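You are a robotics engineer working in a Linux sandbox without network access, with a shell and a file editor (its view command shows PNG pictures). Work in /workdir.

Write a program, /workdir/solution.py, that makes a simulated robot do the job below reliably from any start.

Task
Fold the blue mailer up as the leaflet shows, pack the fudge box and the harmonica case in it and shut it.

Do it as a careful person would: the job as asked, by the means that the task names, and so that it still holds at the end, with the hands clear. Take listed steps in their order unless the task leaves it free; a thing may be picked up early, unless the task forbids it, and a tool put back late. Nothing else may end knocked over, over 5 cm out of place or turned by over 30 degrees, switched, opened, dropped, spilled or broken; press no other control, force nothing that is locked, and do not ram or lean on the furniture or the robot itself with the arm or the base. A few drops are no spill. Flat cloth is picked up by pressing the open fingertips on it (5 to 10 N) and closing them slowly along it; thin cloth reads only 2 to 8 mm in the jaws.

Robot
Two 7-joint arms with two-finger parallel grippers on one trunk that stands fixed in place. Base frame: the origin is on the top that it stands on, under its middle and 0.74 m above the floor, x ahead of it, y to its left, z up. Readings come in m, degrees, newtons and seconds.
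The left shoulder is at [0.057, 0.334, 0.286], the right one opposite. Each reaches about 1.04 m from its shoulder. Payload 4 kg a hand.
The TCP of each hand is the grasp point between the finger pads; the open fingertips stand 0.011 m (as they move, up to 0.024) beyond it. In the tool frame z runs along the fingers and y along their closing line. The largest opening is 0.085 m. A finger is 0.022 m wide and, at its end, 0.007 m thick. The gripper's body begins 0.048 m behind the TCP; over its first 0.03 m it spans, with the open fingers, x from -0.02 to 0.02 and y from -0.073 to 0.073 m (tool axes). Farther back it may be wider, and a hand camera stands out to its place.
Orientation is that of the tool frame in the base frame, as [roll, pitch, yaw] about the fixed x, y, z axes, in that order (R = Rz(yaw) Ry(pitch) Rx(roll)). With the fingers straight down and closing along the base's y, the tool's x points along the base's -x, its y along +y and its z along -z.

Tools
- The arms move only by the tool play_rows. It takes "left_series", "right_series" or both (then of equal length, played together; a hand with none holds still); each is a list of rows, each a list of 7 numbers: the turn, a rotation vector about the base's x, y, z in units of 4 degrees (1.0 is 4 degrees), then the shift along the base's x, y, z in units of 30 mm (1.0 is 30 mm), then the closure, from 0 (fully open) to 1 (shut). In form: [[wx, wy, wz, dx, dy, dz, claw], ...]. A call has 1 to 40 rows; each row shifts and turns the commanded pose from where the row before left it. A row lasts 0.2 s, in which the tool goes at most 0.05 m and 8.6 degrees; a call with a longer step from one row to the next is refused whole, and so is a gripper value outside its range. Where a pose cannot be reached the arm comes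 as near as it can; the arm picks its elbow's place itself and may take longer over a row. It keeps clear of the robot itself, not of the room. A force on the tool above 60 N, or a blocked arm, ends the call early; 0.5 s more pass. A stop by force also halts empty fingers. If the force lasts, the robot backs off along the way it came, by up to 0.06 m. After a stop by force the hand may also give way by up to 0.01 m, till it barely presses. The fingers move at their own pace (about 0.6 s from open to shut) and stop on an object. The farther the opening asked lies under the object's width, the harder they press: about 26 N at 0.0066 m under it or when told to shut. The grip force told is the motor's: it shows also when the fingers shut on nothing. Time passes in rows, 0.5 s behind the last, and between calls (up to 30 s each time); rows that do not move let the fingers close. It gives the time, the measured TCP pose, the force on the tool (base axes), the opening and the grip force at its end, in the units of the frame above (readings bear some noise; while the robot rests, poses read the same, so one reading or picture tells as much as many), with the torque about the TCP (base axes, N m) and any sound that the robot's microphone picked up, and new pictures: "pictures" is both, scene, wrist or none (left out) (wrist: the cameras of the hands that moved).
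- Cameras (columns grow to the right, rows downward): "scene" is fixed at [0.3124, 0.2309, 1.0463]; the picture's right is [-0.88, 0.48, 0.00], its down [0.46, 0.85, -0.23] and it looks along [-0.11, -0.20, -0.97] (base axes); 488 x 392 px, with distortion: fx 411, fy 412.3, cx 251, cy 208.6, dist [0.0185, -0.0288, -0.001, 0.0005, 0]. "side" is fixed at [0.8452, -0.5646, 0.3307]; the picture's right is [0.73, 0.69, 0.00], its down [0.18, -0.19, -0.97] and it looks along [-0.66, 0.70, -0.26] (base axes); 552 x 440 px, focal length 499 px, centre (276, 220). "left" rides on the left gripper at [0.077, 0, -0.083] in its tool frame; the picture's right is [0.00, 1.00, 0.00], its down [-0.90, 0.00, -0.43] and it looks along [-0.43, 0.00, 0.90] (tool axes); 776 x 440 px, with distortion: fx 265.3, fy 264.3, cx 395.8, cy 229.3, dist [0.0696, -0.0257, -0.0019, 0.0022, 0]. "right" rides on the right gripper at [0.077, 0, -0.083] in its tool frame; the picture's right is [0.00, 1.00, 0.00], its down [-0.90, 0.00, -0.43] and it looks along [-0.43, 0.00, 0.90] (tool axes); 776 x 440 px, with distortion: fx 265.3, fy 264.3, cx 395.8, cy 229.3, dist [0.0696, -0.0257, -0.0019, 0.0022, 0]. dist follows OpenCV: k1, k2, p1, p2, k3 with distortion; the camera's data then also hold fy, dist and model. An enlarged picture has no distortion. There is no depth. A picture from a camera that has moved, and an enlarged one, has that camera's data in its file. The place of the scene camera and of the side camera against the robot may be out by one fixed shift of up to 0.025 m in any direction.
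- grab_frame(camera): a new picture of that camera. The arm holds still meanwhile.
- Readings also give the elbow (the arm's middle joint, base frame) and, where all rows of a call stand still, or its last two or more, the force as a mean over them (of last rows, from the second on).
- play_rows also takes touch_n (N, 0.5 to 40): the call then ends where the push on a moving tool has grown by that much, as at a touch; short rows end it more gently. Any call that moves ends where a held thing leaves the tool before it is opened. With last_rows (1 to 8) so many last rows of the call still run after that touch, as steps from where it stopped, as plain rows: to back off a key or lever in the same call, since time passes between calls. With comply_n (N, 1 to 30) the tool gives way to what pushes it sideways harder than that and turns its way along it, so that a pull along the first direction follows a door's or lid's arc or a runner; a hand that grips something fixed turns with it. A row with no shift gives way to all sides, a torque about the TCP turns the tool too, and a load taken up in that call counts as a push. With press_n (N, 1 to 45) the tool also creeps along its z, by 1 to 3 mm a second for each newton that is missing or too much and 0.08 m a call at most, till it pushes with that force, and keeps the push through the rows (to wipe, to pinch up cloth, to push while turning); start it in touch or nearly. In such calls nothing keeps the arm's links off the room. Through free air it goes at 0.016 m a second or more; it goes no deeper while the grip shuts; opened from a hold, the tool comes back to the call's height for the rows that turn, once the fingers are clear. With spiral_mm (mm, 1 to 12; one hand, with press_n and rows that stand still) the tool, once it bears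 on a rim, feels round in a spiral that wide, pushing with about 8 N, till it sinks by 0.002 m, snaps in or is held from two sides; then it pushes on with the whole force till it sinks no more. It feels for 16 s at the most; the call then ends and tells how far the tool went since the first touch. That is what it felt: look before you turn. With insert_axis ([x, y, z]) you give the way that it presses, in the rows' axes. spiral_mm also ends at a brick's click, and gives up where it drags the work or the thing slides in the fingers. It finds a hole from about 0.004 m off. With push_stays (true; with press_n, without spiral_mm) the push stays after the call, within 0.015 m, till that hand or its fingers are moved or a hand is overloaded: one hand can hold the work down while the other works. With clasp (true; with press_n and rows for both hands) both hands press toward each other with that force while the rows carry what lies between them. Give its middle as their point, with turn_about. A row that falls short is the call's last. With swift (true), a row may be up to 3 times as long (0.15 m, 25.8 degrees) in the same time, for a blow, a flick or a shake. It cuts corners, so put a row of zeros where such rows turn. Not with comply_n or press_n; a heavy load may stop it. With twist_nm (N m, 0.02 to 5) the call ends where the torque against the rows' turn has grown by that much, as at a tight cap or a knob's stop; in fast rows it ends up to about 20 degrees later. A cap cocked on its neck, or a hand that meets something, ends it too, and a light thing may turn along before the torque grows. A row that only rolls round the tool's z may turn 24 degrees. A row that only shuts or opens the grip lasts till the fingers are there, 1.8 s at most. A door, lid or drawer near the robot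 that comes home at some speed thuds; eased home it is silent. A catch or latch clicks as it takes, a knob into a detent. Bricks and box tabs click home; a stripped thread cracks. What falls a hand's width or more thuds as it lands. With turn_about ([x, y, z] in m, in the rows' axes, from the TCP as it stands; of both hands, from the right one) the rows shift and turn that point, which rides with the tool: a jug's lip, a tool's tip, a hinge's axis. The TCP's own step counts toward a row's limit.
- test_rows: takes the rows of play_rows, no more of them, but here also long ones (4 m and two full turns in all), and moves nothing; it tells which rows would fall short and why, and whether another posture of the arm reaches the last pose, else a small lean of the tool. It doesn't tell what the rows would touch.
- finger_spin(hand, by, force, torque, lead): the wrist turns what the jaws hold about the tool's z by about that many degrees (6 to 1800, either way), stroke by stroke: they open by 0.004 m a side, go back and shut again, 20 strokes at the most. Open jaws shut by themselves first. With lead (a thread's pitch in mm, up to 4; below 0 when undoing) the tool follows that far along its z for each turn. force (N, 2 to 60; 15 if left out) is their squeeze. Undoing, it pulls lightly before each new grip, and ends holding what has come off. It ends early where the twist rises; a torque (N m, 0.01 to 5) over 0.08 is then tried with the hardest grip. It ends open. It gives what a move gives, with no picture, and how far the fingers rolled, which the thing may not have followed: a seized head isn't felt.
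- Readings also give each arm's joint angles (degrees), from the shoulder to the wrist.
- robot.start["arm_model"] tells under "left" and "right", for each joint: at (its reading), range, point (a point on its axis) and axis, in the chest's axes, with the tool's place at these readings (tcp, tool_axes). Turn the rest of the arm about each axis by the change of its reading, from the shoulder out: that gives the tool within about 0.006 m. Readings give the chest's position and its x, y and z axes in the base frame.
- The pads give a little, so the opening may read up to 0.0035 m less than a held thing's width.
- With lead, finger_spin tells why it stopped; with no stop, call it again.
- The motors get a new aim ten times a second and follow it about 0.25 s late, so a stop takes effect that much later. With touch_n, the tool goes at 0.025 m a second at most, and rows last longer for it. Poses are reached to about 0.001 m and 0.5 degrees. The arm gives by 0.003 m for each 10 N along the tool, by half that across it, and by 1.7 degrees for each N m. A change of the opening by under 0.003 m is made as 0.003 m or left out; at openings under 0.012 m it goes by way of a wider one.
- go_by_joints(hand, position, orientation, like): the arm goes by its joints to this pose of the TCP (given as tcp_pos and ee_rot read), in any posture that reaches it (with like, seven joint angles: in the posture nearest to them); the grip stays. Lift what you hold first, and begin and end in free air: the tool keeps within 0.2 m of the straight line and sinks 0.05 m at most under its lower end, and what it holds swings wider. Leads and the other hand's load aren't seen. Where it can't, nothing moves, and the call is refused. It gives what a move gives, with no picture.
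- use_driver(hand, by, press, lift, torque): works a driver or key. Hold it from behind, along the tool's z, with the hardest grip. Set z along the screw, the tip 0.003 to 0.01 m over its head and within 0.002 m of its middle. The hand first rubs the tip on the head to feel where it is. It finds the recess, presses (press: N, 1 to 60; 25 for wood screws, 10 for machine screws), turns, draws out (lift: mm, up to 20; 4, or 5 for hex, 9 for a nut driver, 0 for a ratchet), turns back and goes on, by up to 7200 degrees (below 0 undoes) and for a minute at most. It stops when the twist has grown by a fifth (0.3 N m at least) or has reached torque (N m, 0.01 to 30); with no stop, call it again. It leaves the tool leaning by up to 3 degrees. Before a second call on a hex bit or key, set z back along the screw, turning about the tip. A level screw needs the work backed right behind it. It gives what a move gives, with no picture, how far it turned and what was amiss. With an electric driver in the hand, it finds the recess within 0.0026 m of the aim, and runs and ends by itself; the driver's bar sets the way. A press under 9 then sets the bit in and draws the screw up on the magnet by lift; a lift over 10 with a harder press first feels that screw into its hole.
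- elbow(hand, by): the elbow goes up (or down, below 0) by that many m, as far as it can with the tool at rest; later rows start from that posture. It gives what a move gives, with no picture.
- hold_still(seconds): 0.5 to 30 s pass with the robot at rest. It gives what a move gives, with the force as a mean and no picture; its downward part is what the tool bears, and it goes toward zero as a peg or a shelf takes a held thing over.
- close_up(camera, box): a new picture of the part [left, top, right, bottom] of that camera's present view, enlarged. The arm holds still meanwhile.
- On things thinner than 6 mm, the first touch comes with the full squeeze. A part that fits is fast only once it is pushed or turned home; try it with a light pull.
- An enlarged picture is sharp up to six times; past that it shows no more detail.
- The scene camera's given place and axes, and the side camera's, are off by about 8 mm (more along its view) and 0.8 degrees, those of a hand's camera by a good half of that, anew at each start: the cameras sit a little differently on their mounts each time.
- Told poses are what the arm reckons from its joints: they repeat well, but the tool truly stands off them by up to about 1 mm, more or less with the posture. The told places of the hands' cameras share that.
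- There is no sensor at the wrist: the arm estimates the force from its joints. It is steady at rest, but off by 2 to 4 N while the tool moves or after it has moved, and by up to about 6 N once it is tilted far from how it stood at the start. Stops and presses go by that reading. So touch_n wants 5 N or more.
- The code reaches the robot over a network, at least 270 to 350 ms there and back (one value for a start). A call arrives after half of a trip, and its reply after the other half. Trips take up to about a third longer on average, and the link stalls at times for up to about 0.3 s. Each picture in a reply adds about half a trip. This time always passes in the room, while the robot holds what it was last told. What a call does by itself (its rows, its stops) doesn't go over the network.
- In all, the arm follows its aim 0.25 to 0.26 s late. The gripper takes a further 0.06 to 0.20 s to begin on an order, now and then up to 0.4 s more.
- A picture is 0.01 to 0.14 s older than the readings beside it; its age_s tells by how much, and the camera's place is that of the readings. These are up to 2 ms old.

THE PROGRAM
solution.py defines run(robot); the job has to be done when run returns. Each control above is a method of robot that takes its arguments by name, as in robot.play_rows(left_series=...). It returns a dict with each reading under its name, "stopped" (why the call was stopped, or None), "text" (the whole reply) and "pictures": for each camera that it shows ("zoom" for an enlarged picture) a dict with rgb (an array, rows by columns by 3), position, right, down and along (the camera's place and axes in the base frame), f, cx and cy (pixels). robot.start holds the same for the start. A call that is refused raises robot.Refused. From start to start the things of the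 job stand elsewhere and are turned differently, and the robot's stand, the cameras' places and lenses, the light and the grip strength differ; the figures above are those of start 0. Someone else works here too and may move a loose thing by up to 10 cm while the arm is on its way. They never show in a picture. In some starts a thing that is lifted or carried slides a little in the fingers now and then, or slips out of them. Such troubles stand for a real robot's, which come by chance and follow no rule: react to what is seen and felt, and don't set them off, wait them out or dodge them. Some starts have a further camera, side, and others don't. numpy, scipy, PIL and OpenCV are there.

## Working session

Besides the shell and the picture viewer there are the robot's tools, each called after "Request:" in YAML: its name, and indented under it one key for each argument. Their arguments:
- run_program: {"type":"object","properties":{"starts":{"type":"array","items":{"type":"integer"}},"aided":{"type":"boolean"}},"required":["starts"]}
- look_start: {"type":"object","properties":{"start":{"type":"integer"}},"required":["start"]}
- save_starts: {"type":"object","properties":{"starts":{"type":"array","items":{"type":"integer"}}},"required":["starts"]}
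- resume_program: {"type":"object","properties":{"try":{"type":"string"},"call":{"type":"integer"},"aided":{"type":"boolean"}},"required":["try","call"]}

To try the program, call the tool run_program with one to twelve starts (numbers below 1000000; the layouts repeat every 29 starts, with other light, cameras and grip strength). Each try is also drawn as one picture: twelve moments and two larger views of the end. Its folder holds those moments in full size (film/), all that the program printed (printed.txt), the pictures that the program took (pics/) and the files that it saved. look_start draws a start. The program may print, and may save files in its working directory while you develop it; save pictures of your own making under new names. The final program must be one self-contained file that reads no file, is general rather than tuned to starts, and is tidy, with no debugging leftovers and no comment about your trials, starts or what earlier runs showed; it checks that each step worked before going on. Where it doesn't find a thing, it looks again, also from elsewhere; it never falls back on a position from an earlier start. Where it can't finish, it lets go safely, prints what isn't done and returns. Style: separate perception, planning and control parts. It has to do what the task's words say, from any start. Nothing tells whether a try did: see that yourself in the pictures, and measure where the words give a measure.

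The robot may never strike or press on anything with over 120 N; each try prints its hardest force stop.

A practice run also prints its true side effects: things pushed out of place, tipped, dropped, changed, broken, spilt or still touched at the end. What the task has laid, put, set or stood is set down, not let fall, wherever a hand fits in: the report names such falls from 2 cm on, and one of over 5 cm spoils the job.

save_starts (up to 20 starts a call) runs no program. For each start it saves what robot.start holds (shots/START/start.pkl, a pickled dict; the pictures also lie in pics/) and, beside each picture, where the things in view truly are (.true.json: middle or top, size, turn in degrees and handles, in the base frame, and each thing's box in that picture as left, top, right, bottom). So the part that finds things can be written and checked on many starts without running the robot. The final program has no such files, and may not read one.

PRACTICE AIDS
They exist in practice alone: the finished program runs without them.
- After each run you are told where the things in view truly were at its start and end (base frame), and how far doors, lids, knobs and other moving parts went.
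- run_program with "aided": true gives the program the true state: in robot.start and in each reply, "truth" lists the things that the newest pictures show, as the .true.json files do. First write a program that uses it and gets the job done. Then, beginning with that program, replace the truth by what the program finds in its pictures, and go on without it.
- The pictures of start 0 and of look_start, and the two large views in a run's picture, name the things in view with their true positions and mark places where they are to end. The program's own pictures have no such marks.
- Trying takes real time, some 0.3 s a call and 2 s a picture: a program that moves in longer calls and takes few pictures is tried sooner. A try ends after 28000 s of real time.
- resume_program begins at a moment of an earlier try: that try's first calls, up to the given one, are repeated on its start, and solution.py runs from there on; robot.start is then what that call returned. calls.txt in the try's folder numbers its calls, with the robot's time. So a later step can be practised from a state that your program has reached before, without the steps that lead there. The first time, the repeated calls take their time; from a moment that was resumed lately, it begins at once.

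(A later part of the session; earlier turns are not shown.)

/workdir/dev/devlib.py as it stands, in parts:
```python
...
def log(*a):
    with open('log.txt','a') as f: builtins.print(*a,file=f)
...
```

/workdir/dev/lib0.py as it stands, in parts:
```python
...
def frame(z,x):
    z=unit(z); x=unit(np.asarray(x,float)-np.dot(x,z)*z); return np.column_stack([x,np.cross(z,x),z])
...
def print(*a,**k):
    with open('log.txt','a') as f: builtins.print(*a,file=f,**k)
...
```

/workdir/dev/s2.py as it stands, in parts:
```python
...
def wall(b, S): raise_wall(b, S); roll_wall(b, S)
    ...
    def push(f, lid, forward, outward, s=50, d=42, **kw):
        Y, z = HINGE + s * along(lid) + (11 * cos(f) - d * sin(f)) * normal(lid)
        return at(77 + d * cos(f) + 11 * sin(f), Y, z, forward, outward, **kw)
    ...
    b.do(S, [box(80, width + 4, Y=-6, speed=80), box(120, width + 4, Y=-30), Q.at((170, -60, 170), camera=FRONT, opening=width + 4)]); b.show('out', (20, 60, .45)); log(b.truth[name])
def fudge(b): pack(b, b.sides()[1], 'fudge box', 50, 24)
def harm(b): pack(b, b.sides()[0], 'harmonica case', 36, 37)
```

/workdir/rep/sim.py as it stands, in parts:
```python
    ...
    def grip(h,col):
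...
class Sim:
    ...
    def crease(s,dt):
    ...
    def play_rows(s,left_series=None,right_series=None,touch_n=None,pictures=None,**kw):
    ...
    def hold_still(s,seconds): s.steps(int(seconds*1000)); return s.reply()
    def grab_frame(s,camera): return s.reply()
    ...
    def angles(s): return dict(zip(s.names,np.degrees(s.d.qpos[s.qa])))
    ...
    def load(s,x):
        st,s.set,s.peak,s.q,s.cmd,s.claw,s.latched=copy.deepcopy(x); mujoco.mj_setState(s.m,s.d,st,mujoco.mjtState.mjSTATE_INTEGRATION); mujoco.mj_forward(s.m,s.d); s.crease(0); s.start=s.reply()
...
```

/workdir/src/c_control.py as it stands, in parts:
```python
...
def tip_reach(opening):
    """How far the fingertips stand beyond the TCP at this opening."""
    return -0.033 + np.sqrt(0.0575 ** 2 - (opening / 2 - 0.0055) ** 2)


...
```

```bash
cd /workdir && grep -h -i "stop\|out of reach\|heard" runs/*/log.txt runs/*/printed.txt 2>/dev/null | sed 's/[0-9.]\+/N/g' | cut -c1-330 | sort | uniq -c | sort -rn | head -24; python3 - <<'E'
import pickle
S=pickle.load(open('/workdir/shots/12/start.pkl','rb')); print(S.keys()); print(S['text'][-900:])
E
```

```text
      8    STOP stopped in row N (right hand): the force on the tool changed by as muc
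      6    STOP stopped in row N (left hand): the held thing left the tool; the commanded pose is now the 
      5    STOP stopped in row N (right hand): the held thing left the tool; the commanded pose is now the
      4    TXT left hand out of reach, approached as far as the arm can: row N (row N: joint N, N at its end (N is at the shoulder); short by N m and N degrees)
      4    STOP stopped in row N (right hand): the force on the tool changed by as mu
      4    STOP stopped in row N (left hand): the force on the tool changed by as much
      3 TROUBLE force stop
      3    right p=[N, -N, N] r=[N, N, N] F=[N, N, -N] T=[-N, N, N] op=N g=N q=[-N, N, -N, N, N, N, N] stop=None
      3    TXT right hand out of reach, approached as far as the arm can: row N (row N: joint N, N at its end (N is at the shoulder); short by N m and N degrees)
      3    TXT heard: click, click
      2    right p=[N, -N, N] r=[N, -N, N] F=[N, -N, N] T=[-N, N, N] op=N g=N q=[-N, N, -N, N, N, N, N] stop=None
      2    left p=[N, N, N] r=[N, -N, N] F=[-N, N, N] T=[-N, -N, N] op=N g=N q=[N, N, N, N, -N, N, -N] stop=None
      2    left p=[N, N, N] r=[-N, N, N] F=[-N, -N, N] T=[N, -N, N] op=N g=N q=[N, N, N, N, -N, N, -N] stop=None
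      2    TXT stops so far: N, the hardest at N N
      2    TXT right hand out of reach, approached as far as the arm can: row N (row N: joint N, N, N at its end (N is at the shoulder); short by N m and N degrees)
      2    TXT left hand out of reach, approached as far as the arm can: row N (row N: the arm would meet the robot's body; short by N m and N degrees)
      2    STOP stopped in row N (right hand): the force on the tool passed its limit at N N (the readin
      2    STOP stopped in row N (left hand): the force on the tool changed by as much as was asked; the commanded pose now lies on the row's line, as far along as the tool got
      1 stopped t=N M=N,N,N/N/N BW=N LBE=N LFE=N LIW=N LOW=N LWT=N RBE=N RFE=N l[N,-N,N] r[-N,N,-N]
      1 stopped t=N M=N,N,N/N/N BW=N FW=N LBE=N LFE=N LIW=N LOW=N LWT=N RBE=N RFE=N l[N,N,N] r[-N,N,-N]
      1 stopped t=N M=N,-N,N/N/N BW=N FW=N LFE=-N RBE=N RFE=N l[N,N,N] r[N,N,N]
      1 stopped in row N (left hand): the force on the tool changed by as much as was asked; the commanded pose now lies on the row's line, as far along as the tool got
      1 dict_keys(['stopped', 'text', 'time', 'left_tcp_pos', 'left_ee_rot', 'left_ft_force', 'left_mean force', 'left_ft_torque', 'left_opening', 'left_grasp_force', 'left_joint angles', 'left_elbow', 'right_tcp_pos', 'right_ee_rot', 'right_ft_force', 'right_mean force', 'right_ft_torque', 'right_opening', 'right_grasp_force', 'right_j
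      1 dict_keys(['stopped', 'text', 'time', 'left_tcp_pos', 'left_ee_rot', 'left_ft_force', 'left_ft_torque', 'left_opening', 'left_grasp_force', 'left_joint angles', 'left_elbow', 'right_tcp_pos', 'right_ee_rot', 'right_ft_force', 'right_ft_torque', 'right_opening', 'right_grasp_force', 'right_joint angles', 'right_elbow', "left join
dict_keys(['stopped', 'text', 'time', 'left_tcp_pos', 'left_ee_rot', 'left_ft_force', 'left_ft_torque', 'left_opening', 'left_grasp_force', 'left_joint angles', 'left_elbow', 'right_tcp_pos', 'right_ee_rot', 'right_ft_force', 'right_ft_torque', 'right_opening', 'right_grasp_force', 'right_joint angles', 'right_elbow', 'chest position', 'chest axes', 'pictures', 'arm_model'])
time: 0.0
left_tcp_pos: [0.4327, 0.156, 0.3035]
left_ee_rot: [-180.0, 0.0, 180.0]
left_ft_force: [0.0, 0.0, 0.0]
left_ft_torque: [0.0, 0.0, 0.0]
left_opening: 0.0852
left_grasp_force: 0.1
left_joint angles: [-2.1, 18.5, -36.9, 89.0, 11.3, 76.3, 143.9]
left_elbow: [0.1889, 0.3411, 0.686]
right_tcp_pos: [0.4548, -0.2968, 0.2447]
right_ee_rot: [180.0, 0.0, 179.9]
right_ft_force: [0.0, 0.0, 0.0]
right_ft_torque: [0.0, 0.0, 0.0]
right_opening: 0.0852
right_grasp_force: 0.1
right_joint angles: [-44.2, 43.6, -87.0, 98.6, 44.1, 81.7, 130.3]
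right_elbow: [0.2571, -0.5371, 0.5951]
chest position: [-0.0002, -0.0001, 0.2856]
chest axes: [[1.0, -0.0002, 0.0], [0.0002, 1.0, 0.0], [0.0, 0.0, 1.0]]
```

```bash
cd /workdir && mkdir -p old/src_v2 && cp src/* old/src_v2/ && cp dev/devlib.py old/devlib_v2.py && rm src/* && cat > src/a_head.py <<'E'
"""Folds the blue mailer, packs the fudge box and the harmonica case in it and shuts it.

Places on the table are (x, y, yaw) in m and degrees. Points of the mailer are in mm in its own frame:
x along the front wall, y from the middle of the base toward the lid, z up.
"""
import itertools
import re
from collections import namedtuple

import cv2
import numpy as np
from scipy.optimize import least_squares
from scipy.spatial.distance import cdist
from scipy.spatial.transform import Rotation

MM = 0.001


class Trouble(Exception):
    """A step did not work."""


def require(condition, complaint):
    if not condition:
        raise Trouble(complaint)


def vec(*values):
    return np.array(values, float)


def unit(v):
    return np.asarray(v, float) / np.linalg.norm(v)


def sin(degrees):
    return np.sin(np.radians(degrees))


def cos(degrees):
    return np.cos(np.radians(degrees))


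def wrap(degrees):
    return (degrees + 180) % 360 - 180


def bearing(v):
    return np.degrees(np.arctan2(v[1], v[0]))


def compass(degrees):
    return vec(cos(degrees), sin(degrees), 0)


def turn(axis, degrees):
    return Rotation.from_rotvec(unit(axis) * np.radians(degrees)).as_matrix()


def level_grid(xs, ys, z):
    x, y = np.meshgrid(xs, ys, indexing="ij")
    return np.stack([x, y, np.full(x.shape, z)], -1).astype(float)


FRONT, BACK, OUT, IN, UP = vec(0, -1, 0), vec(0, 1, 0), vec(1, 0, 0), vec(-1, 0, 0), vec(0, 0, 1)


def on_table(place, points):
    """Points of a thing (mm, its own frame) in the base frame."""
    return np.asarray(points, float) @ turn(UP, place[2]).T * MM + vec(place[0], place[1], 0)


def is_near(place, other, distance, angle):
    return np.hypot(*(place[:2] - other[:2])) <= distance and abs(wrap(place[2] - other[2])) <= angle


# ================================================================================================ the things
# Sizes in mm. `colour` weighs red, green and blue so that the item's top stands out from all around it.
Item = namedtuple("Item", "name length width height colour")
FUDGE = Item("fudge box", 115, 50, 21, (0, 2, -1))
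HARMONICA = Item("harmonica case", 110, 36, 21, (1, -1, 0))
ITEMS = (FUDGE, HARMONICA)

CARD = 3.0
FRONT_OUTLINE = [(11, -118.5), (85, -118.5), (85, -116), (110, -114), (134, -101), (134, -62), (129, -57)]
FLAP_OUTLINE = [(134, -54.5), (153.3, -54.5), (153.3, -50.5), (160, -50.5), (223.5, -47.5),
                (223.5, 47.5), (160, 50.5), (153.3, 50.5), (153.3, 54.5), (134, 54.5)]
BACK_OUTLINE = [(129, 57), (134, 62), (134, 101), (110, 114), (85, 116), (86, 123), (100, 131), (114, 141), (124, 153),
                (132, 167), (132, 197), (77, 215), (77, 222.5), (71, 222.5), (71, 262), (66, 274), (54, 280), (0, 280)]
HALF_BLANK = FRONT_OUTLINE + FLAP_OUTLINE + BACK_OUTLINE
BLANK = np.array([(x, y, CARD) for x, y in HALF_BLANK] + [(-x, y, CARD) for x, y in HALF_BLANK[::-1]])
BOX = vec((-89.7, -56, 0), (89.7, 56, 67))      # opposite corners of the folded box
LID_HINGE, LID_DEPTH = vec(55.5, 67), 103


# ================================================================================================ the robot
HANDS = ("left", "right")
OTHER = {"left": "right", "right": "left"}
SIGN = {"left": 1, "right": -1}
SHOULDER = {"left": vec(0.057, 0.334, 0.286), "right": vec(0.057, -0.334, 0.286)}
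MAX_OPENING = 0.085
STIFFNESS = 3200.0      # N/m along the tool


def tip_reach(opening):
    """How far the fingertips stand beyond the TCP at this opening."""
    return -0.033 + np.sqrt(0.0575 ** 2 - (opening / 2 - 0.0055) ** 2)


def rod(start, end, radius):
    """A rod as a row of balls (x, y, z, radius)."""
    count = int(np.linalg.norm(np.subtract(end, start)) / radius * 1.5) + 2
    return np.column_stack([np.linspace(start, end, count), np.full(count, radius)])


# The arms' columns, and the post of the scene camera between them.
STAND = np.vstack([rod(SHOULDER[hand] * (1, 1, 0), SHOULDER[hand], 0.048) for hand in HANDS]
                  + [rod((0, 0, 0.03), (0, 0, 0.05), 0.05), rod((0, 0, 0.05), (-0.13, 0, 0.7), 0.028)])


class Pose:
    """A waypoint of one hand: TCP, tool axes, opening, the speed (m/s) on the way to it and a pause (s) at it."""

    def __init__(self, p, axes, opening, speed=0.2, pause=0.0):
        self.p, self.axes, self.opening, self.speed, self.pause = np.asarray(p, float), axes, opening, speed, pause

    def shifted(self, by=0.0, **changes):
        return Pose(**{"p": self.p + by, "axes": self.axes, "opening": self.opening, "speed": self.speed, **changes})

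    def at_height(self, z, **changes):
        """The same pose with the lowest corner of the fingertips at height z."""
        along_x, along_y, along_z = self.axes[2]
        lowest = self.p[2] + along_z * tip_reach(self.opening) - abs(along_x) * 0.011 - abs(along_y) * (self.opening / 2 + 0.007)
        return self.shifted(UP * (z - lowest), **changes)

    def wrist(self):
        return self.p - 0.29 * self.axes[:, 2]

    def roll(self, hand):
        """Where the hand's camera points, seen from the shoulder. The last joint ends near 180 degrees."""
        return wrap(bearing(self.axes[:, 0]) - bearing(self.wrist() - SHOULDER[hand]))

    def balls(self):
        """The room that the hand and its wrist take."""
        half, tip = self.opening / 2, tip_reach(self.opening)
        half_hand = [(0, half + 0.004, tip - 0.01, 0.012), (0, half + 0.006, tip - 0.03, 0.014), (0, half + 0.02, -0.035, 0.017),
                     (0, 0.055, -0.08, 0.018), (0.05, 0.025, -0.165, 0.028)]
        balls = np.vstack([half_hand, np.multiply(half_hand, (1, -1, 1, 1)), (0.08, 0, -0.095, 0.025), (0, 0, -0.075, 0.035),
                           rod((0, 0, -0.12), (0, 0, -0.29), 0.048)])
        return np.column_stack([self.p + balls[:, :3] @ self.axes.T, balls[:, 3]])

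    def fingers(self):
        """The corners of the solids that hide part of this hand's own picture."""
        half, tip = self.opening / 2, tip_reach(self.opening)
        pad = itertools.product((-0.014, 0.014), (half - 0.003, half + 0.012), (tip + 0.003, tip - 0.04))
        links = [(x, y, z) for x in (-0.023, 0.023)
                 for y, z in ((half - 0.003, tip - 0.033), (half + 0.036, tip - 0.04), (0.076, -0.06), (0, -0.06))]
        return [self.p + (solid * vec(1, sign, 1)) @ self.axes.T for solid in (np.array(list(pad)), np.array(links)) for sign in (1, -1)]
E
cat > src/b_perception.py <<'E'


# ================================================================================================ perception
MOUNT_SPREAD = vec(0.003, 0.003, 0.004, 0.006, 0.006, 0.006)    # how far a hand's camera may sit off (m, rad)
BALL = np.array([unit(v) for v in itertools.product((-1, 0, 1), repeat=3) if any(v)])


def is_blue(rgb):
    red, green, blue = np.moveaxis(rgb + 2, -1, 0)
    return (blue > 1.65 * red) & (blue > 1.2 * green) & (blue > 22)


class View:
    """One picture with its camera's model. `mount` corrects the told place of the camera.
    Where the `hidden` solids stand in the picture, it reads NaN."""

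    def __init__(self, camera, picture, mount, hidden=()):
        self.camera, self.picture, self.mount = camera, picture, mount
        self.position = np.array(picture["position"], float)
        self.axes = np.array([picture["right"], picture["down"], picture["along"]], float)
        self.rgb = cv2.GaussianBlur(np.asarray(picture["rgb"], np.float32), (0, 0), 0.6)
        self.rgb[self.cover(hidden)] = np.nan

    def project(self, points, mount=None):
        mount = self.mount if mount is None else mount
        local = (points - self.position) @ self.axes.T @ Rotation.from_rotvec(mount[3:]).as_matrix() + mount[:3]
        depth = np.maximum(local[..., 2], 1e-3)
        x, y = local[..., 0] / depth, local[..., 1] / depth
        k1, k2, p1, p2, k3 = self.picture.get("dist", (0, 0, 0, 0, 0))
        square = np.minimum(x * x + y * y, 3.2)
        gain = 1 + k1 * square + k2 * square ** 2 + k3 * square ** 3
        near_x, near_y = np.clip(x, -2, 2), np.clip(y, -2, 2)
        x = x * gain + 2 * p1 * near_x * near_y + p2 * (square + 2 * near_x ** 2)
        y = y * gain + 2 * p2 * near_x * near_y + p1 * (square + 2 * near_y ** 2)
        f = self.picture["f"]
        return np.stack([self.picture["cx"] + f * x, self.picture["cy"] + self.picture.get("fy", f) * y], -1)

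    def cover(self, solids):
        """Which pixels the convex solids (arrays of corners) cover."""
        mask = np.zeros(self.rgb.shape[:2], np.uint8)
        for corners in solids:
            if np.min((corners - self.position) @ self.axes[2]) > 0.01:
                cv2.fillConvexPoly(mask, cv2.convexHull(np.round(self.project(corners)).astype(np.int32)), 1)
        return mask > 0

    def pixels(self, uv):
        """Colours at a two-dimensional array of picture points; NaN where nothing is seen."""
        uv = np.clip(uv, -10, 1e4).astype(np.float32)
        return cv2.remap(self.rgb, uv[..., 0], uv[..., 1], cv2.INTER_LINEAR, borderValue=(np.nan,) * 3)

    def colours(self, points):
        return self.pixels(self.project(points))

    def blue_share(self, points):
        """The share of the lines of sight through these points that end on blue card."""
        colours = self.colours(points)
        return is_blue(colours).sum() / max(np.isfinite(colours[..., 0]).sum(), 1)

    def blue_edges(self, edges, reach):
        """Looks across each expected edge (point, direction, outward direction) for where the blue ends.
        Returns which were found, the picture points and the edges' normals there."""
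        points, tangents, outward = edges
        uv = self.project(points)
        along = self.project(points + tangents * MM) - uv
        across = self.project(points + outward * MM) - uv
        normals = np.stack([along[:, 1], -along[:, 0]], -1) / (np.linalg.norm(along, axis=1, keepdims=True) + 1e-9)
        normals *= np.sign(np.sum(normals * across, 1, keepdims=True))
        limit = 1.5 + reach * self.picture["f"] / np.linalg.norm(points - self.position, axis=1)
        span = int(min(limit.max(), 90)) + 5
        offsets = np.arange(-span, span + 1)
        colours = self.pixels(uv[:, None] + offsets[:, None] * normals[:, None])
        blue, level = is_blue(colours), colours[..., 2] - colours[..., 0]
        fall = level[:, 2:-4] - level[:, 4:-2]
        fits = blue[:, :-6] & ~blue[:, 6:] & np.isfinite(level[:, 6:] + fall) & (np.abs(offsets[3:-3]) <= limit[:, None])
        score = np.where(fits, fall, 0)
        best = np.clip(score.argmax(1), 1, score.shape[1] - 2)
        before, peak, after = (np.nan_to_num(fall[np.arange(len(uv)), best + k]) for k in (-1, 0, 1))
        shift = np.clip(0.5 * (after - before) / np.maximum(2 * peak - before - after, 1e-3), -0.5, 0.5)
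        return score.max(1) > 6, uv + (offsets[3:-3][best] + shift)[:, None] * normals, normals


def edge_samples(lines, spacing=5.0):
    """Points along straight edges (start, end, outward direction; mm), with each edge's two directions."""
    rows = []
    for start, end, outward in lines:
        length = np.linalg.norm(end - start)
        for distance in np.arange(3 + (length - 6) % spacing / 2, length - 2.99, spacing):
            rows.append((start + (end - start) * distance / length, (end - start) / length, outward))
    return np.moveaxis(np.array(rows), 1, 0)


def flat_edges(outline, signs=(1, -1)):
    """The edges of card that lies flat. The outline runs counter-clockwise for x > 0; sign -1 mirrors it."""
    return edge_samples([(vec(s * x0, y0, CARD), vec(s * x1, y1, CARD), unit((s * (y1 - y0), x0 - x1, 0)))
                         for (x0, y0), (x1, y1) in zip(outline, outline[1:]) for s in signs])


def box_edges(view, place):
    """The edges of the folded box that make its outline in this view."""
    eye = (view.position - vec(place[0], place[1], 0)) @ turn(UP, place[2]) / MM
    faces = [(axis, end) for axis in range(3) for end in (0, 1)]
    normal = {(axis, end): np.eye(3)[axis] * (2 * end - 1) for axis, end in faces}
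    in_view = {face: (eye - BOX[face[1]]) @ normal[face] > 0 for face in faces}
    lines = []
    for first, second in itertools.combinations(faces, 2):
        if first[0] != second[0] and in_view[first] != in_view[second]:
            ends = BOX.copy()
            for axis, end in (first, second):
                ends[:, axis] = BOX[end, axis]
            lines.append((*ends, unit(normal[first] + normal[second])))
    return edge_samples(lines)


def fit_place(sights, place, reach=0.015, calibrate=False):
    """Moves the mailer till its edges lie on those in the pictures; `sights` pairs views with edges.
    With `calibrate` the cameras' mounts are fitted too. Returns the place and the share of the edges that agree."""
    mounts = {view.camera: view.mount for view, _ in sights} if calibrate else {}
    state = np.concatenate([place, *mounts.values()])
    prior = np.concatenate([place, np.zeros(6 * len(mounts))])
    spread = np.concatenate([vec(0.05, 0.05, 20)] + [MOUNT_SPREAD] * len(mounts))

    def placed(edges, place):
        return on_table(place, edges[0]), *(edges[1:] @ turn(UP, place[2]).T)

    def misfits(state, found):
        tried = dict(zip(mounts, state[3:].reshape(-1, 6)))
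        return np.concatenate([np.sum((view.project(on_table(state, edges[0][seen]), tried.get(view.camera)) - uv[seen]) * normals[seen], 1)
                               for (view, edges), (seen, uv, normals) in zip(sights, found)])

    for reach in np.geomspace(reach, 0.002, 5):
        found = [view.blue_edges(placed(edges, state), reach) for view, edges in sights]
        if sum(seen.sum() for seen, _, _ in found) < 12:
            return state[:3], 0.0
        state = least_squares(lambda s: np.concatenate([misfits(s, found), (s - prior) / spread]), state,
                              loss="cauchy", f_scale=max(0.7, 200 * reach), x_scale=spread).x
        for mount, fitted in zip(mounts.values(), state[3:].reshape(-1, 6)):
            mount[:] = fitted
    in_view = sum(np.isfinite(view.colours(on_table(state, edges[:1]))[..., 0]).sum() for view, edges in sights)
    return state[:3], float(np.sum(np.abs(misfits(state, found)) < 1.5) / max(in_view, 30))


def search_blank(views, step=0.005):
    """The rough place of the flat blank: where its shape covers most blue and has least blue around it."""
    xs, ys = np.arange(-0.25, 0.7, step), np.arange(-0.7, 0.7, step)
    colours = np.array([view.colours(level_grid(xs, ys, CARD * MM)) for view in views])
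    evidence = np.where(is_blue(colours).any(0), 1.0, np.where(np.isfinite(colours[..., 0]).any(0), -0.6, 0))
    half = int(0.31 / step)
    evidence = np.pad(evidence.astype(np.float32), half)
    best = (-np.inf, None)
    for yaw in range(-180, 180, 3):
        corners = np.round((on_table((0, 0, yaw), BLANK)[:, 1::-1] / step + half) * 8).astype(np.int32)
        inside = cv2.fillPoly(np.zeros((2 * half + 1,) * 2, np.float32), [corners], 1, shift=3)
        score = cv2.matchTemplate(evidence, 2 * inside - cv2.dilate(inside, np.ones((7, 7))), cv2.TM_CCORR)
        i, j = np.unravel_index(score.argmax(), score.shape)
        if score[i, j] > best[0]:
            best = (score[i, j], vec(xs[i], ys[j], yaw))
    return best[1]


def table_edge(views):
    """How far ahead the table ends: where its hue gives way to that of the floor."""
    xs = np.arange(0.12, 0.6, 0.001)
    colours = np.concatenate([view.colours(level_grid(xs, np.arange(-0.4, 0.4, 0.004), 0.0)) for view in views], axis=1)
    colours[is_blue(colours)] = np.nan
    hue = np.ma.median(np.ma.masked_invalid(np.log((colours[..., 0] + 5) / (colours[..., 2] + 5))), axis=1).filled(np.nan)
    rise = np.nan_to_num(hue[8:] - hue[:-8])
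    first = np.flatnonzero(rise > 0.15)
    if not len(first):
        return xs[-1]
    near = slice(first[0], first[0] + 12)
    return float(np.average(xs[4:-4][near], weights=np.maximum(rise[near], 0)))


def search_top(view, item, z, centre, radius, yaws, step):
    """The best rectangle of the item's size and colour at height z.
    Returns its place and how much it stands out from its surroundings."""
    length, width = round(item.length * MM / step), round(item.width * MM / step)
    band, count = max(2, round(0.003 / step)), int(radius / step)
    us = (np.arange(-count - band, count + band + length) - (length - 1) / 2) * step
    vs = (np.arange(-count - band, count + band + width) - (width - 1) / 2) * step
    best = (vec(*centre, 0), -np.inf)
    for yaw in yaws:
        axes = turn(UP, yaw)
        colours = view.colours(level_grid(us, vs, 0.0) @ axes.T + vec(*centre, z))
        seen = np.isfinite(colours[..., 0])
        sums = [cv2.integral(np.where(seen, layer, 0).astype(float)) for layer in (colours @ vec(*item.colour), colours.mean(-1), seen)]

        def means(u0, u1, v0, v1):
            size = (u1 - u0) * (v1 - v0)
            u0, u1, v0, v1 = (slice(band + k, band + k + 2 * count + 1) for k in (u0, u1, v0, v1))
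            tint, light, area = (s[u1, v1] - s[u0, v1] - s[u1, v0] + s[u0, v0] for s in sums)
            return np.where(area > 0.4 * size, [tint, light] / np.maximum(area, 1), np.nan)

        tint, light = means(0, length, 0, width)
        rims = (means(0, band, 0, width), means(length - band, length, 0, width),
                means(0, length, 0, band), means(0, length, width - band, width))
        around = (means(-band, 0, 0, width), means(length, length + band, 0, width),
                  means(0, length, -band, 0), means(0, length, width, width + band))
        steps = np.nan_to_num([((rim[0] + tint) / 2 - out[0]) / (light + 25) for rim, out in zip(rims, around)], nan=-1.0)
        score = (steps.min(0) + 0.5 * np.minimum(steps, 0.6).mean(0)) / 1.5
        i, j = np.unravel_index(score.argmax(), score.shape)
        if score[i, j] > best[1]:
            x, y, _ = axes @ vec(i - count, j - count, 0) * step
            best = (vec(centre[0] + x, centre[1] + y, yaw), score[i, j])
    return best


def find_item(views, item, centre, radius, level=0.0):
    """Where the item lies flat on something `level` mm high, or None."""
    z = (level + item.height) * MM
    found = []
    for view in views:
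        rough, _ = search_top(view, item, z, centre, radius, range(0, 180, 6), 0.003)
        found.append(search_top(view, item, z, rough[:2], 0.008, rough[2] + np.arange(-6, 6.1, 1), 0.001))
    place, contrast = max(found, key=lambda pair: pair[1])
    return place if contrast > 0.14 else None


def stray_blue(view, place):
    """How much blue card is seen around the folded box, as a share of the box's own area in the picture."""
    def cover(margin):
        return view.cover([on_table(place, list(itertools.product(*(BOX + margin * vec((-1, -1, 0), (1, 1, 1))).T)))])

    return (is_blue(view.rgb) & cover(50) & ~cover(5)).sum() / max(cover(0).sum(), 1)


class Eyes:
    """Takes pictures and marks the robot's own parts in them."""

    def __init__(self, robot, hands):
        self.robot, self.hands = robot, hands
        self.mounts = {camera: np.zeros(6) for camera in HANDS + ("scene",)}

    def view(self, camera):
        picture = self.robot.grab_frame(camera=camera)["pictures"][camera]
        balls, hidden = [STAND], []
        for hand in HANDS:
            pose, elbow = self.hands.measured(hand), self.hands.elbow(hand)
            balls += [rod(SHOULDER[hand], elbow, 0.05), rod(elbow, pose.wrist(), 0.05)]
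            if hand == camera:
                hidden += pose.fingers()
            else:
                balls.append(pose.balls() + vec(0, 0, 0, 0.005))
        hidden += [ball[:3] + BALL * ball[3] for ball in np.vstack(balls)]
        return View(camera, picture, self.mounts[camera], hidden)
E
cat > src/d_control.py <<'E'


# ================================================================================================ control
class Hands:
    """Plays waypoints on both arms and keeps track of what they were last told."""

    def __init__(self, robot):
        self.robot, self.reply, self.sounds = robot, robot.start, ""
        self.aim = {hand: self.measured(hand) for hand in HANDS}

    def measured(self, hand):
        axes = Rotation.from_euler("xyz", self.reply[hand + "_ee_rot"], degrees=True).as_matrix()
        return Pose(self.reply[hand + "_tcp_pos"], axes, float(np.clip(self.reply[hand + "_opening"], 0, MAX_OPENING)))

    def opening(self, hand):
        return self.reply[hand + "_opening"] / MM

    def force(self, hand):
        return np.array(self.reply[hand + "_ft_force"], float)

    def elbow(self, hand):
        return np.array(self.reply[hand + "_elbow"], float)

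    def resync(self):
        """A call that ends early leaves both arms aimed at where they stand."""
        for hand in HANDS:
            self.aim[hand] = self.measured(hand).shifted(opening=self.aim[hand].opening)

    @staticmethod
    def rows(poses):
        return [[*(np.degrees(Rotation.from_matrix(after.axes @ before.axes.T).as_rotvec()) / 4).tolist(),
                 *((after.p - before.p) / 0.03).tolist(), float(np.clip(1 - after.opening / MAX_OPENING, 0, 1))]
                for before, after in zip(poses, poses[1:])]

    def can_play(self, hand, path):
        poses = [self.aim[hand]] + interpolate(hand, self.aim[hand], [pose.shifted(speed=1.0) for pose in path])
        picks = np.unique(np.linspace(0, len(poses) - 1, 41).round().astype(int))
        reply = self.robot.test_rows(**{hand + "_series": self.rows([poses[k] for k in picks])})
        return "short by" not in reply["text"]

    def move(self, left=(), right=(), carrying=False, **options):
        """Plays a path on either hand or both. A hand without one gets rows too, so that it keeps any push.
        Returns whether a touch that was asked for ended the move."""
        steps = {hand: interpolate(hand, self.aim[hand], path or [self.aim[hand]]) for hand, path in zip(HANDS, (left, right))}
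        count = max(len(poses) for poses in steps.values())
        steps = {hand: poses + poses[-1:] * (count - len(poses)) for hand, poses in steps.items()}
        self.sounds = ""
        while count:
            played = min(count, 40)
            series = {hand + "_series": self.rows([self.aim[hand]] + steps[hand][:played]) for hand in HANDS}
            self.reply = self.robot.play_rows(**series, **options)
            self.sounds += " ".join(re.findall(r"heard: (.*)", self.reply["text"])) + " "
            stopped = self.reply["stopped"] or ("out of reach" if "out of reach" in self.reply["text"] else "")
            if "in row" in stopped:
                played = min(int(re.search(r"in row (\d+)", stopped).group(1)), played)
            self.aim = {hand: steps[hand][played - 1].shifted(speed=0.2) for hand in HANDS}
            if stopped:
                self.resync()
                if "as was asked" in stopped:
                    return True
                require("left the tool" in stopped and not carrying, stopped.split(";")[0])
                steps = {hand: interpolate(hand, self.aim[hand], [poses[played - 1].shifted(speed=0.1)]) + poses[played:]
                         for hand, poses in steps.items()}
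                return self.move(*([pose.shifted(speed=1.0) for pose in steps[hand]] for hand in HANDS), **options)
            steps, count = {hand: poses[played:] for hand, poses in steps.items()}, count - played
        return False

    def move_one(self, hand, path, **options):
        return self.move(**{hand: path}, **options)

    def go_by_joints(self, hand, goal):
        """Brings the arm to the pose with its elbow up."""
        heading = bearing(goal.wrist() - SHOULDER[hand])
        self.reply = self.robot.go_by_joints(
            hand=hand, position=goal.p.tolist(), like=[-heading, 5, 0, 100, 0, 80, -goal.roll(hand)],
            orientation=Rotation.from_matrix(goal.axes).as_euler("xyz", degrees=True).tolist())
        self.resync()
        require(not self.reply["stopped"], "the arm was stopped")
        self.aim[hand] = goal.shifted(opening=self.aim[hand].opening)
E
```

```text
(no output)
```

```bash
cd /workdir && python3 - <<'E'
s=open('src/d_control.py').read()
a=s.index('    def move(self'); b=s.index('    def move_one')
s=s[:a]+'''    def paired(self, paths):
        """Equally many steps for both hands. A hand without a path gets steps too, so that it keeps any push."""
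        steps = {hand: interpolate(hand, self.aim[hand], paths[hand] or [self.aim[hand]]) for hand in HANDS}
        count = max(len(poses) for poses in steps.values())
        return {hand: poses + poses[-1:] * (count - len(poses)) for hand, poses in steps.items()}

    def move(self, left=(), right=(), carrying=False, **options):
        """Plays a path on either hand or both. Returns whether a touch that was asked for ended it."""
        steps, self.sounds = self.paired({"left": left, "right": right}), ""
        while steps["left"]:
            played = min(len(steps["left"]), 40)
            series = {hand + "_series": self.rows([self.aim[hand]] + steps[hand][:played]) for hand in HANDS}
            self.reply = self.robot.play_rows(**series, **options)
            self.sounds += " ".join(re.findall(r"heard: (.*)", self.reply["text"])) + " "
            self.aim = {hand: steps[hand][played - 1].shifted(speed=0.2) for hand in HANDS}
            stopped = self.reply["stopped"] or ("out of reach" if "out of reach" in self.reply["text"] else "")
            if not stopped:
                steps = {hand: poses[played:] for hand, poses in steps.items()}
                continue
            self.resync()
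            if "as was asked" in stopped:
                return True
            require("left the tool" in stopped and not carrying, stopped.split(";")[0])
            row = re.search(r"row (\\d+)", stopped)
            played = min(int(row.group(1)), played) if row else played
            steps = self.paired({hand: poses[played - 1:] for hand, poses in steps.items()})
        return False

'''+s[b:]
open('src/d_control.py','w').write(s)
E
cat > src/c_planning.py <<'E'


# ================================================================================================ planning
Hold = namedtuple("Hold", "take leave")     # the paths with which a hand takes hold of the mailer and lets it go


def interpolate(hand, start, path):
    """The poses that the hand passes, one for each row. It never rolls across the last joint's stop."""
    def heading(pose):
        return bearing(pose.wrist() - SHOULDER[hand]) + pose.roll(hand)

    steps = []
    for goal in path:
        shift, widening = goal.p - start.p, goal.opening - start.opening
        spin = np.degrees(Rotation.from_matrix(goal.axes @ start.axes.T).as_rotvec())
        if abs(spin[2]) > 60 and abs(heading(goal) - heading(start) - spin[2]) > 180:
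            spin -= 360 * unit(spin)
        count = max(np.linalg.norm(shift) / min(0.2 * goal.speed, 0.049), np.linalg.norm(spin) / 8.4,
                    abs(widening) / min(0.2 * goal.speed, 0.03))
        count = max(1, int(np.ceil(count - 1e-6)))
        for part in np.arange(1, count + 1) / count:
            axes = Rotation.from_rotvec(np.radians(spin * part)).as_matrix() @ start.axes
            steps.append(Pose(start.p + shift * part, axes, start.opening + widening * part, speed=1.0))
        steps += steps[-1:] * round(goal.pause / 0.2)
        start = goal
    return steps


class Side:
    """Waypoints of one hand in the frame of a thing; for the right hand x is mirrored, so x points to the hand's own side."""

    def __init__(self, place, hand="left"):
        self.place, self.hand = place, hand
        self.axes = turn(UP, place[2]) @ np.diag([SIGN[hand], 1.0, 1.0])

    def points(self, points):
        return on_table(self.place, np.multiply(points, (SIGN[self.hand], 1, 1)))

    def patch(self, xs, ys, z=0):
        return self.points(level_grid(np.linspace(*xs, 6), np.linspace(*ys, 6), z))

    def at(self, p, camera=FRONT, forward=0.0, outward=0.0, opening=0.0, finger=None, speed=200, pause=0.0):
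        """The tool points down with its camera toward `camera`, and its wrist leans forward and outward by these angles.
        At p is the middle of the fingertips, or the pad's edge of the finger on side `finger`. Lengths are in mm."""
        lean = turn(OUT, forward) @ turn(BACK, outward)
        z, x = self.axes @ lean @ -UP, self.axes @ lean @ camera
        axes = np.column_stack([x, np.cross(z, x), z])
        offset = vec(0, 0, tip_reach(opening * MM))
        if finger is not None:
            offset[1] = np.sign(axes[:, 1] @ self.axes @ finger) * opening * MM / 2
        return Pose(self.points(p) - axes @ offset, axes, opening * MM, speed * MM, pause)


# ---- where the hands wait and look from
def survey_pose(hand, number):
    """High over the table: 0 and 1 look at its middle in two different ways, 2 at its far end on this side."""
    side = Side(vec(0.27, 0, 90), hand)
    return (side.at((140, 0, 340), forward=10, opening=85), side.at((160, 20, 240), IN, opening=85),
            side.at((520, 50, 260), compass(-45), opening=85))[number]


def waiting(side):
    return side.at((180, -70, 200), forward=10, opening=85)


def over_flap(side):
    return side.at((135, 0, 200), OUT, opening=85)


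def before_flap(side):
    return side.at((200, -130, 150), compass(-45), opening=85)


# ---- where the work is done
def work_place(edge):
    """Between the arms and well before the post, with most of the base on the table."""
    return vec(min(0.27, edge - 0.02), 0.01, 90)


def opening_place(edge):
    """Where the front wall is lifted. Its rim must lie well on the table or clear beyond it."""
    place = work_place(edge)
    margin = edge - on_table(place, (0, FRONT_OUTLINE[0][1], 0))[0]
    return place - vec(0.025 - margin, 0, 0) if -0.015 < margin < 0.025 else place


def drawn_out(place):
    """So far forward that the lid is out from under the post."""
    return vec(0.35, *place[1:])


class Room:
    """The part of the table that the blank and the fingers pass over on the way from one place to the work place."""
    STEP, ORIGIN = 0.002, vec(-0.4, -0.8)

    def __init__(self, place, edge):
        work = work_place(edge)
        stops = [place, opening_place(edge), work, drawn_out(work)]
        shapes = [on_table(between, BLANK) for start, end in zip(stops, stops[1:]) for between in np.linspace(start, end, 20)]
        shapes += [on_table(work, [(-x, -y, 0), (x, -y, 0), (x, y, 0), (-x, y, 0)]) for x, y in ((250, 60), (175, 120))]
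        free = np.ones((600, 800), np.uint8)
        for shape in shapes:
            cv2.fillPoly(free, [self.cells(shape)[:, ::-1].copy()], 0)
        self.distance = cv2.distanceTransform(free, cv2.DIST_L2, 5) * self.STEP

    def cells(self, points):
        return np.clip(np.round((points[..., :2] - self.ORIGIN) / self.STEP), 0, (599, 799)).astype(np.int32)

    def gap(self, item, place):
        top = level_grid(np.linspace(-0.5, 0.5, 13) * item.length, np.linspace(-0.5, 0.5, 3) * item.width, 0)
        return self.distance[tuple(self.cells(on_table(place, top)).reshape(-1, 2).T)].min()


def parking_places(hand, edge):
    """Places before this hand's column, lengthwise toward it, the handiest first."""
    for y in (0.32, 0.35, 0.38, 0.41):
        place = vec(min(0.265, edge - 0.045), SIGN[hand] * y, 0)
        yield vec(*place[:2], bearing(place - SHOULDER[hand]))


def staging_place(side):
    """Beside the box, far enough from the shoulder for an upright grip."""
    return vec(*side.points((170, 2, 0))[:2], side.place[2] - 90)


# ---- holding the mailer
def press(side, spot, force=35, high=0.12, **stance):
    """Comes down on the card and bears on it."""
    pose = side.at((*spot, CARD), **stance)
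    return [pose.at_height(high), pose.at_height(0.012), pose.at_height(0.002 - force / STIFFNESS, speed=0.04, pause=0.2)]


def press_hold(side, spot, **stance):
    path = press(side, spot, **stance)
    return Hold(path, [path[0], waiting(side)])


def hold_base(side):
    return press_hold(side, (0, 38), force=32, camera=BACK, forward=-12, opening=85)


def hold_flap(side):
    return press_hold(side, (202, 15), forward=15)


def hold_flap_root(side):
    return press_hold(side, (100, 12), high=0.1, forward=15, opening=60)


def hold_between_ears(side):
    """Like hold_flap_root, but it leaves the front wall room to be bent far over."""
    stance = dict(forward=6, opening=60)
    way = [side.at(p, **stance) for p in ((140, -10, 130), (95, 0, 100), (95, 0, 30), (95, 24, 20))]
    return Hold(way + press(side, (95, 24), high=0.02, **stance), way[::-1] + [waiting(side)])


def hold_ears(side):
    """Draws each ear in, which sets its wall upright, then pinches both and bears down."""
    def at(y, z, opening, x=85.5, **pace):
        return side.at((x, y, z), forward=22, opening=opening, **pace)

    shut, ajar = dict(speed=100, pause=0.6), dict(speed=100, pause=0.2)
    back = [at(20, 110, 50, 90), at(20, 28, 50, 90), at(20, 28, 0, **shut), at(13, 12, 0, speed=40, pause=0.8), at(13, 12, 30, **ajar)]
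    front = [at(-12, 28, 30), at(-12, 28, 0, **shut), at(-4, 12, 0, speed=40, pause=0.8), at(-4, 12, 30, **ajar)]
    both = [at(6, 12, 30, speed=60, pause=0.6), at(6, 12, 0, **shut), at(6, -3, 0, speed=40)]
    return Hold(back + front + both, [at(6, 8, 0, pause=0.6), at(6, 8, 30, pause=0.4), at(6, 108, 30)])


def hold_side_wall(side):
    def at(y, z, opening, **pace):
        return side.at((85, y, z), forward=24, opening=opening, **pace)

    return Hold([side.at((110, -60, 130), forward=24, opening=35), at(-28, 85, 35), at(-8, 44, 35, speed=80),
                 at(-8, 44, 0, speed=60, pause=0.6), at(-8, 39, 0, speed=30)],
                [at(-8, 43, 0), at(-8, 43, 35, speed=80, pause=0.2), at(-30, 90, 35), side.at((140, -70, 140), forward=25), waiting(side)])


def hold_rim(side):
    """Bears on the side wall's top, clear of the closing lid."""
    def at(z, **pace):
        return side.at((92, 8, z), compass(-30), forward=30, outward=20, **pace)

    return Hold([at(120), at(78), at(60, speed=30)], [at(78, speed=60), at(120), waiting(side)])


def drag(place, goal, edge, hand):
    """Slides the flat blank by pressing the open fingertips on it."""
    spot = (0, max(10, (goal[0] - edge) / MM + 30))
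    first, last = (press(Side(where, hand), spot, force=25, opening=85) for where in (place, goal))
    way = [press(Side(where, hand), spot, force=25, opening=85)[-1].shifted(speed=0.05) for where in np.linspace(place, goal, 9)[1:]]
    return first, way + [last[-1], last[1], last[0]]


# ---- front and back wall
def lift_front(side):
    """One finger bears against the front wall's rim and takes it up along its arc."""
    def rim(angle, radius, dz=0, **pace):
        return side.at((40, -54 - radius * cos(angle), radius * sin(angle) + dz), OUT, forward=6, opening=55, finger=FRONT, **pace)

    return ([rim(0, 72, 60), rim(0, 72, 12, pause=0.6), rim(0, 72, -2.5, speed=30), rim(0, 57, -2.5, speed=20)]
            + [rim(angle, 57, dz, speed=40) for angle, dz in ((5, -2.5), (15, -2), (30, -2))]
            + [rim(50, 57, -2, speed=40, pause=1.0), rim(35, 62), rim(25, 80), rim(25, 80, 50)])


def bend_front(side, farthest, pause):
    """The shut fingers get behind the raised front wall and bend it over."""
    def at(angle, radius=50, dz=0, **pace):
        return side.at((30, -62 - radius * cos(angle), radius * sin(angle) + 1 + dz), forward=20, **pace)

    over = [at(angle, radius, speed=55) for angle, radius in ((20, 58), (35, 54), (50, 52), (70, 50), (90, 50), (105, 50), (120, 50), (130, 50))]
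    rest = 0.5 * farthest - 10
    back = [at(angle, 52, speed=80) for angle in np.linspace(farthest - 10, rest, 5)]
    return [at(20, 85, 50), at(9, 80), at(9, 68, pause=0.6)] + over + [at(farthest, speed=30, pause=pause)] + back + [at(rest, 52, 70)]


def front_grip(side, opening=0, lean=0, up=38, tilt=0, **pace):
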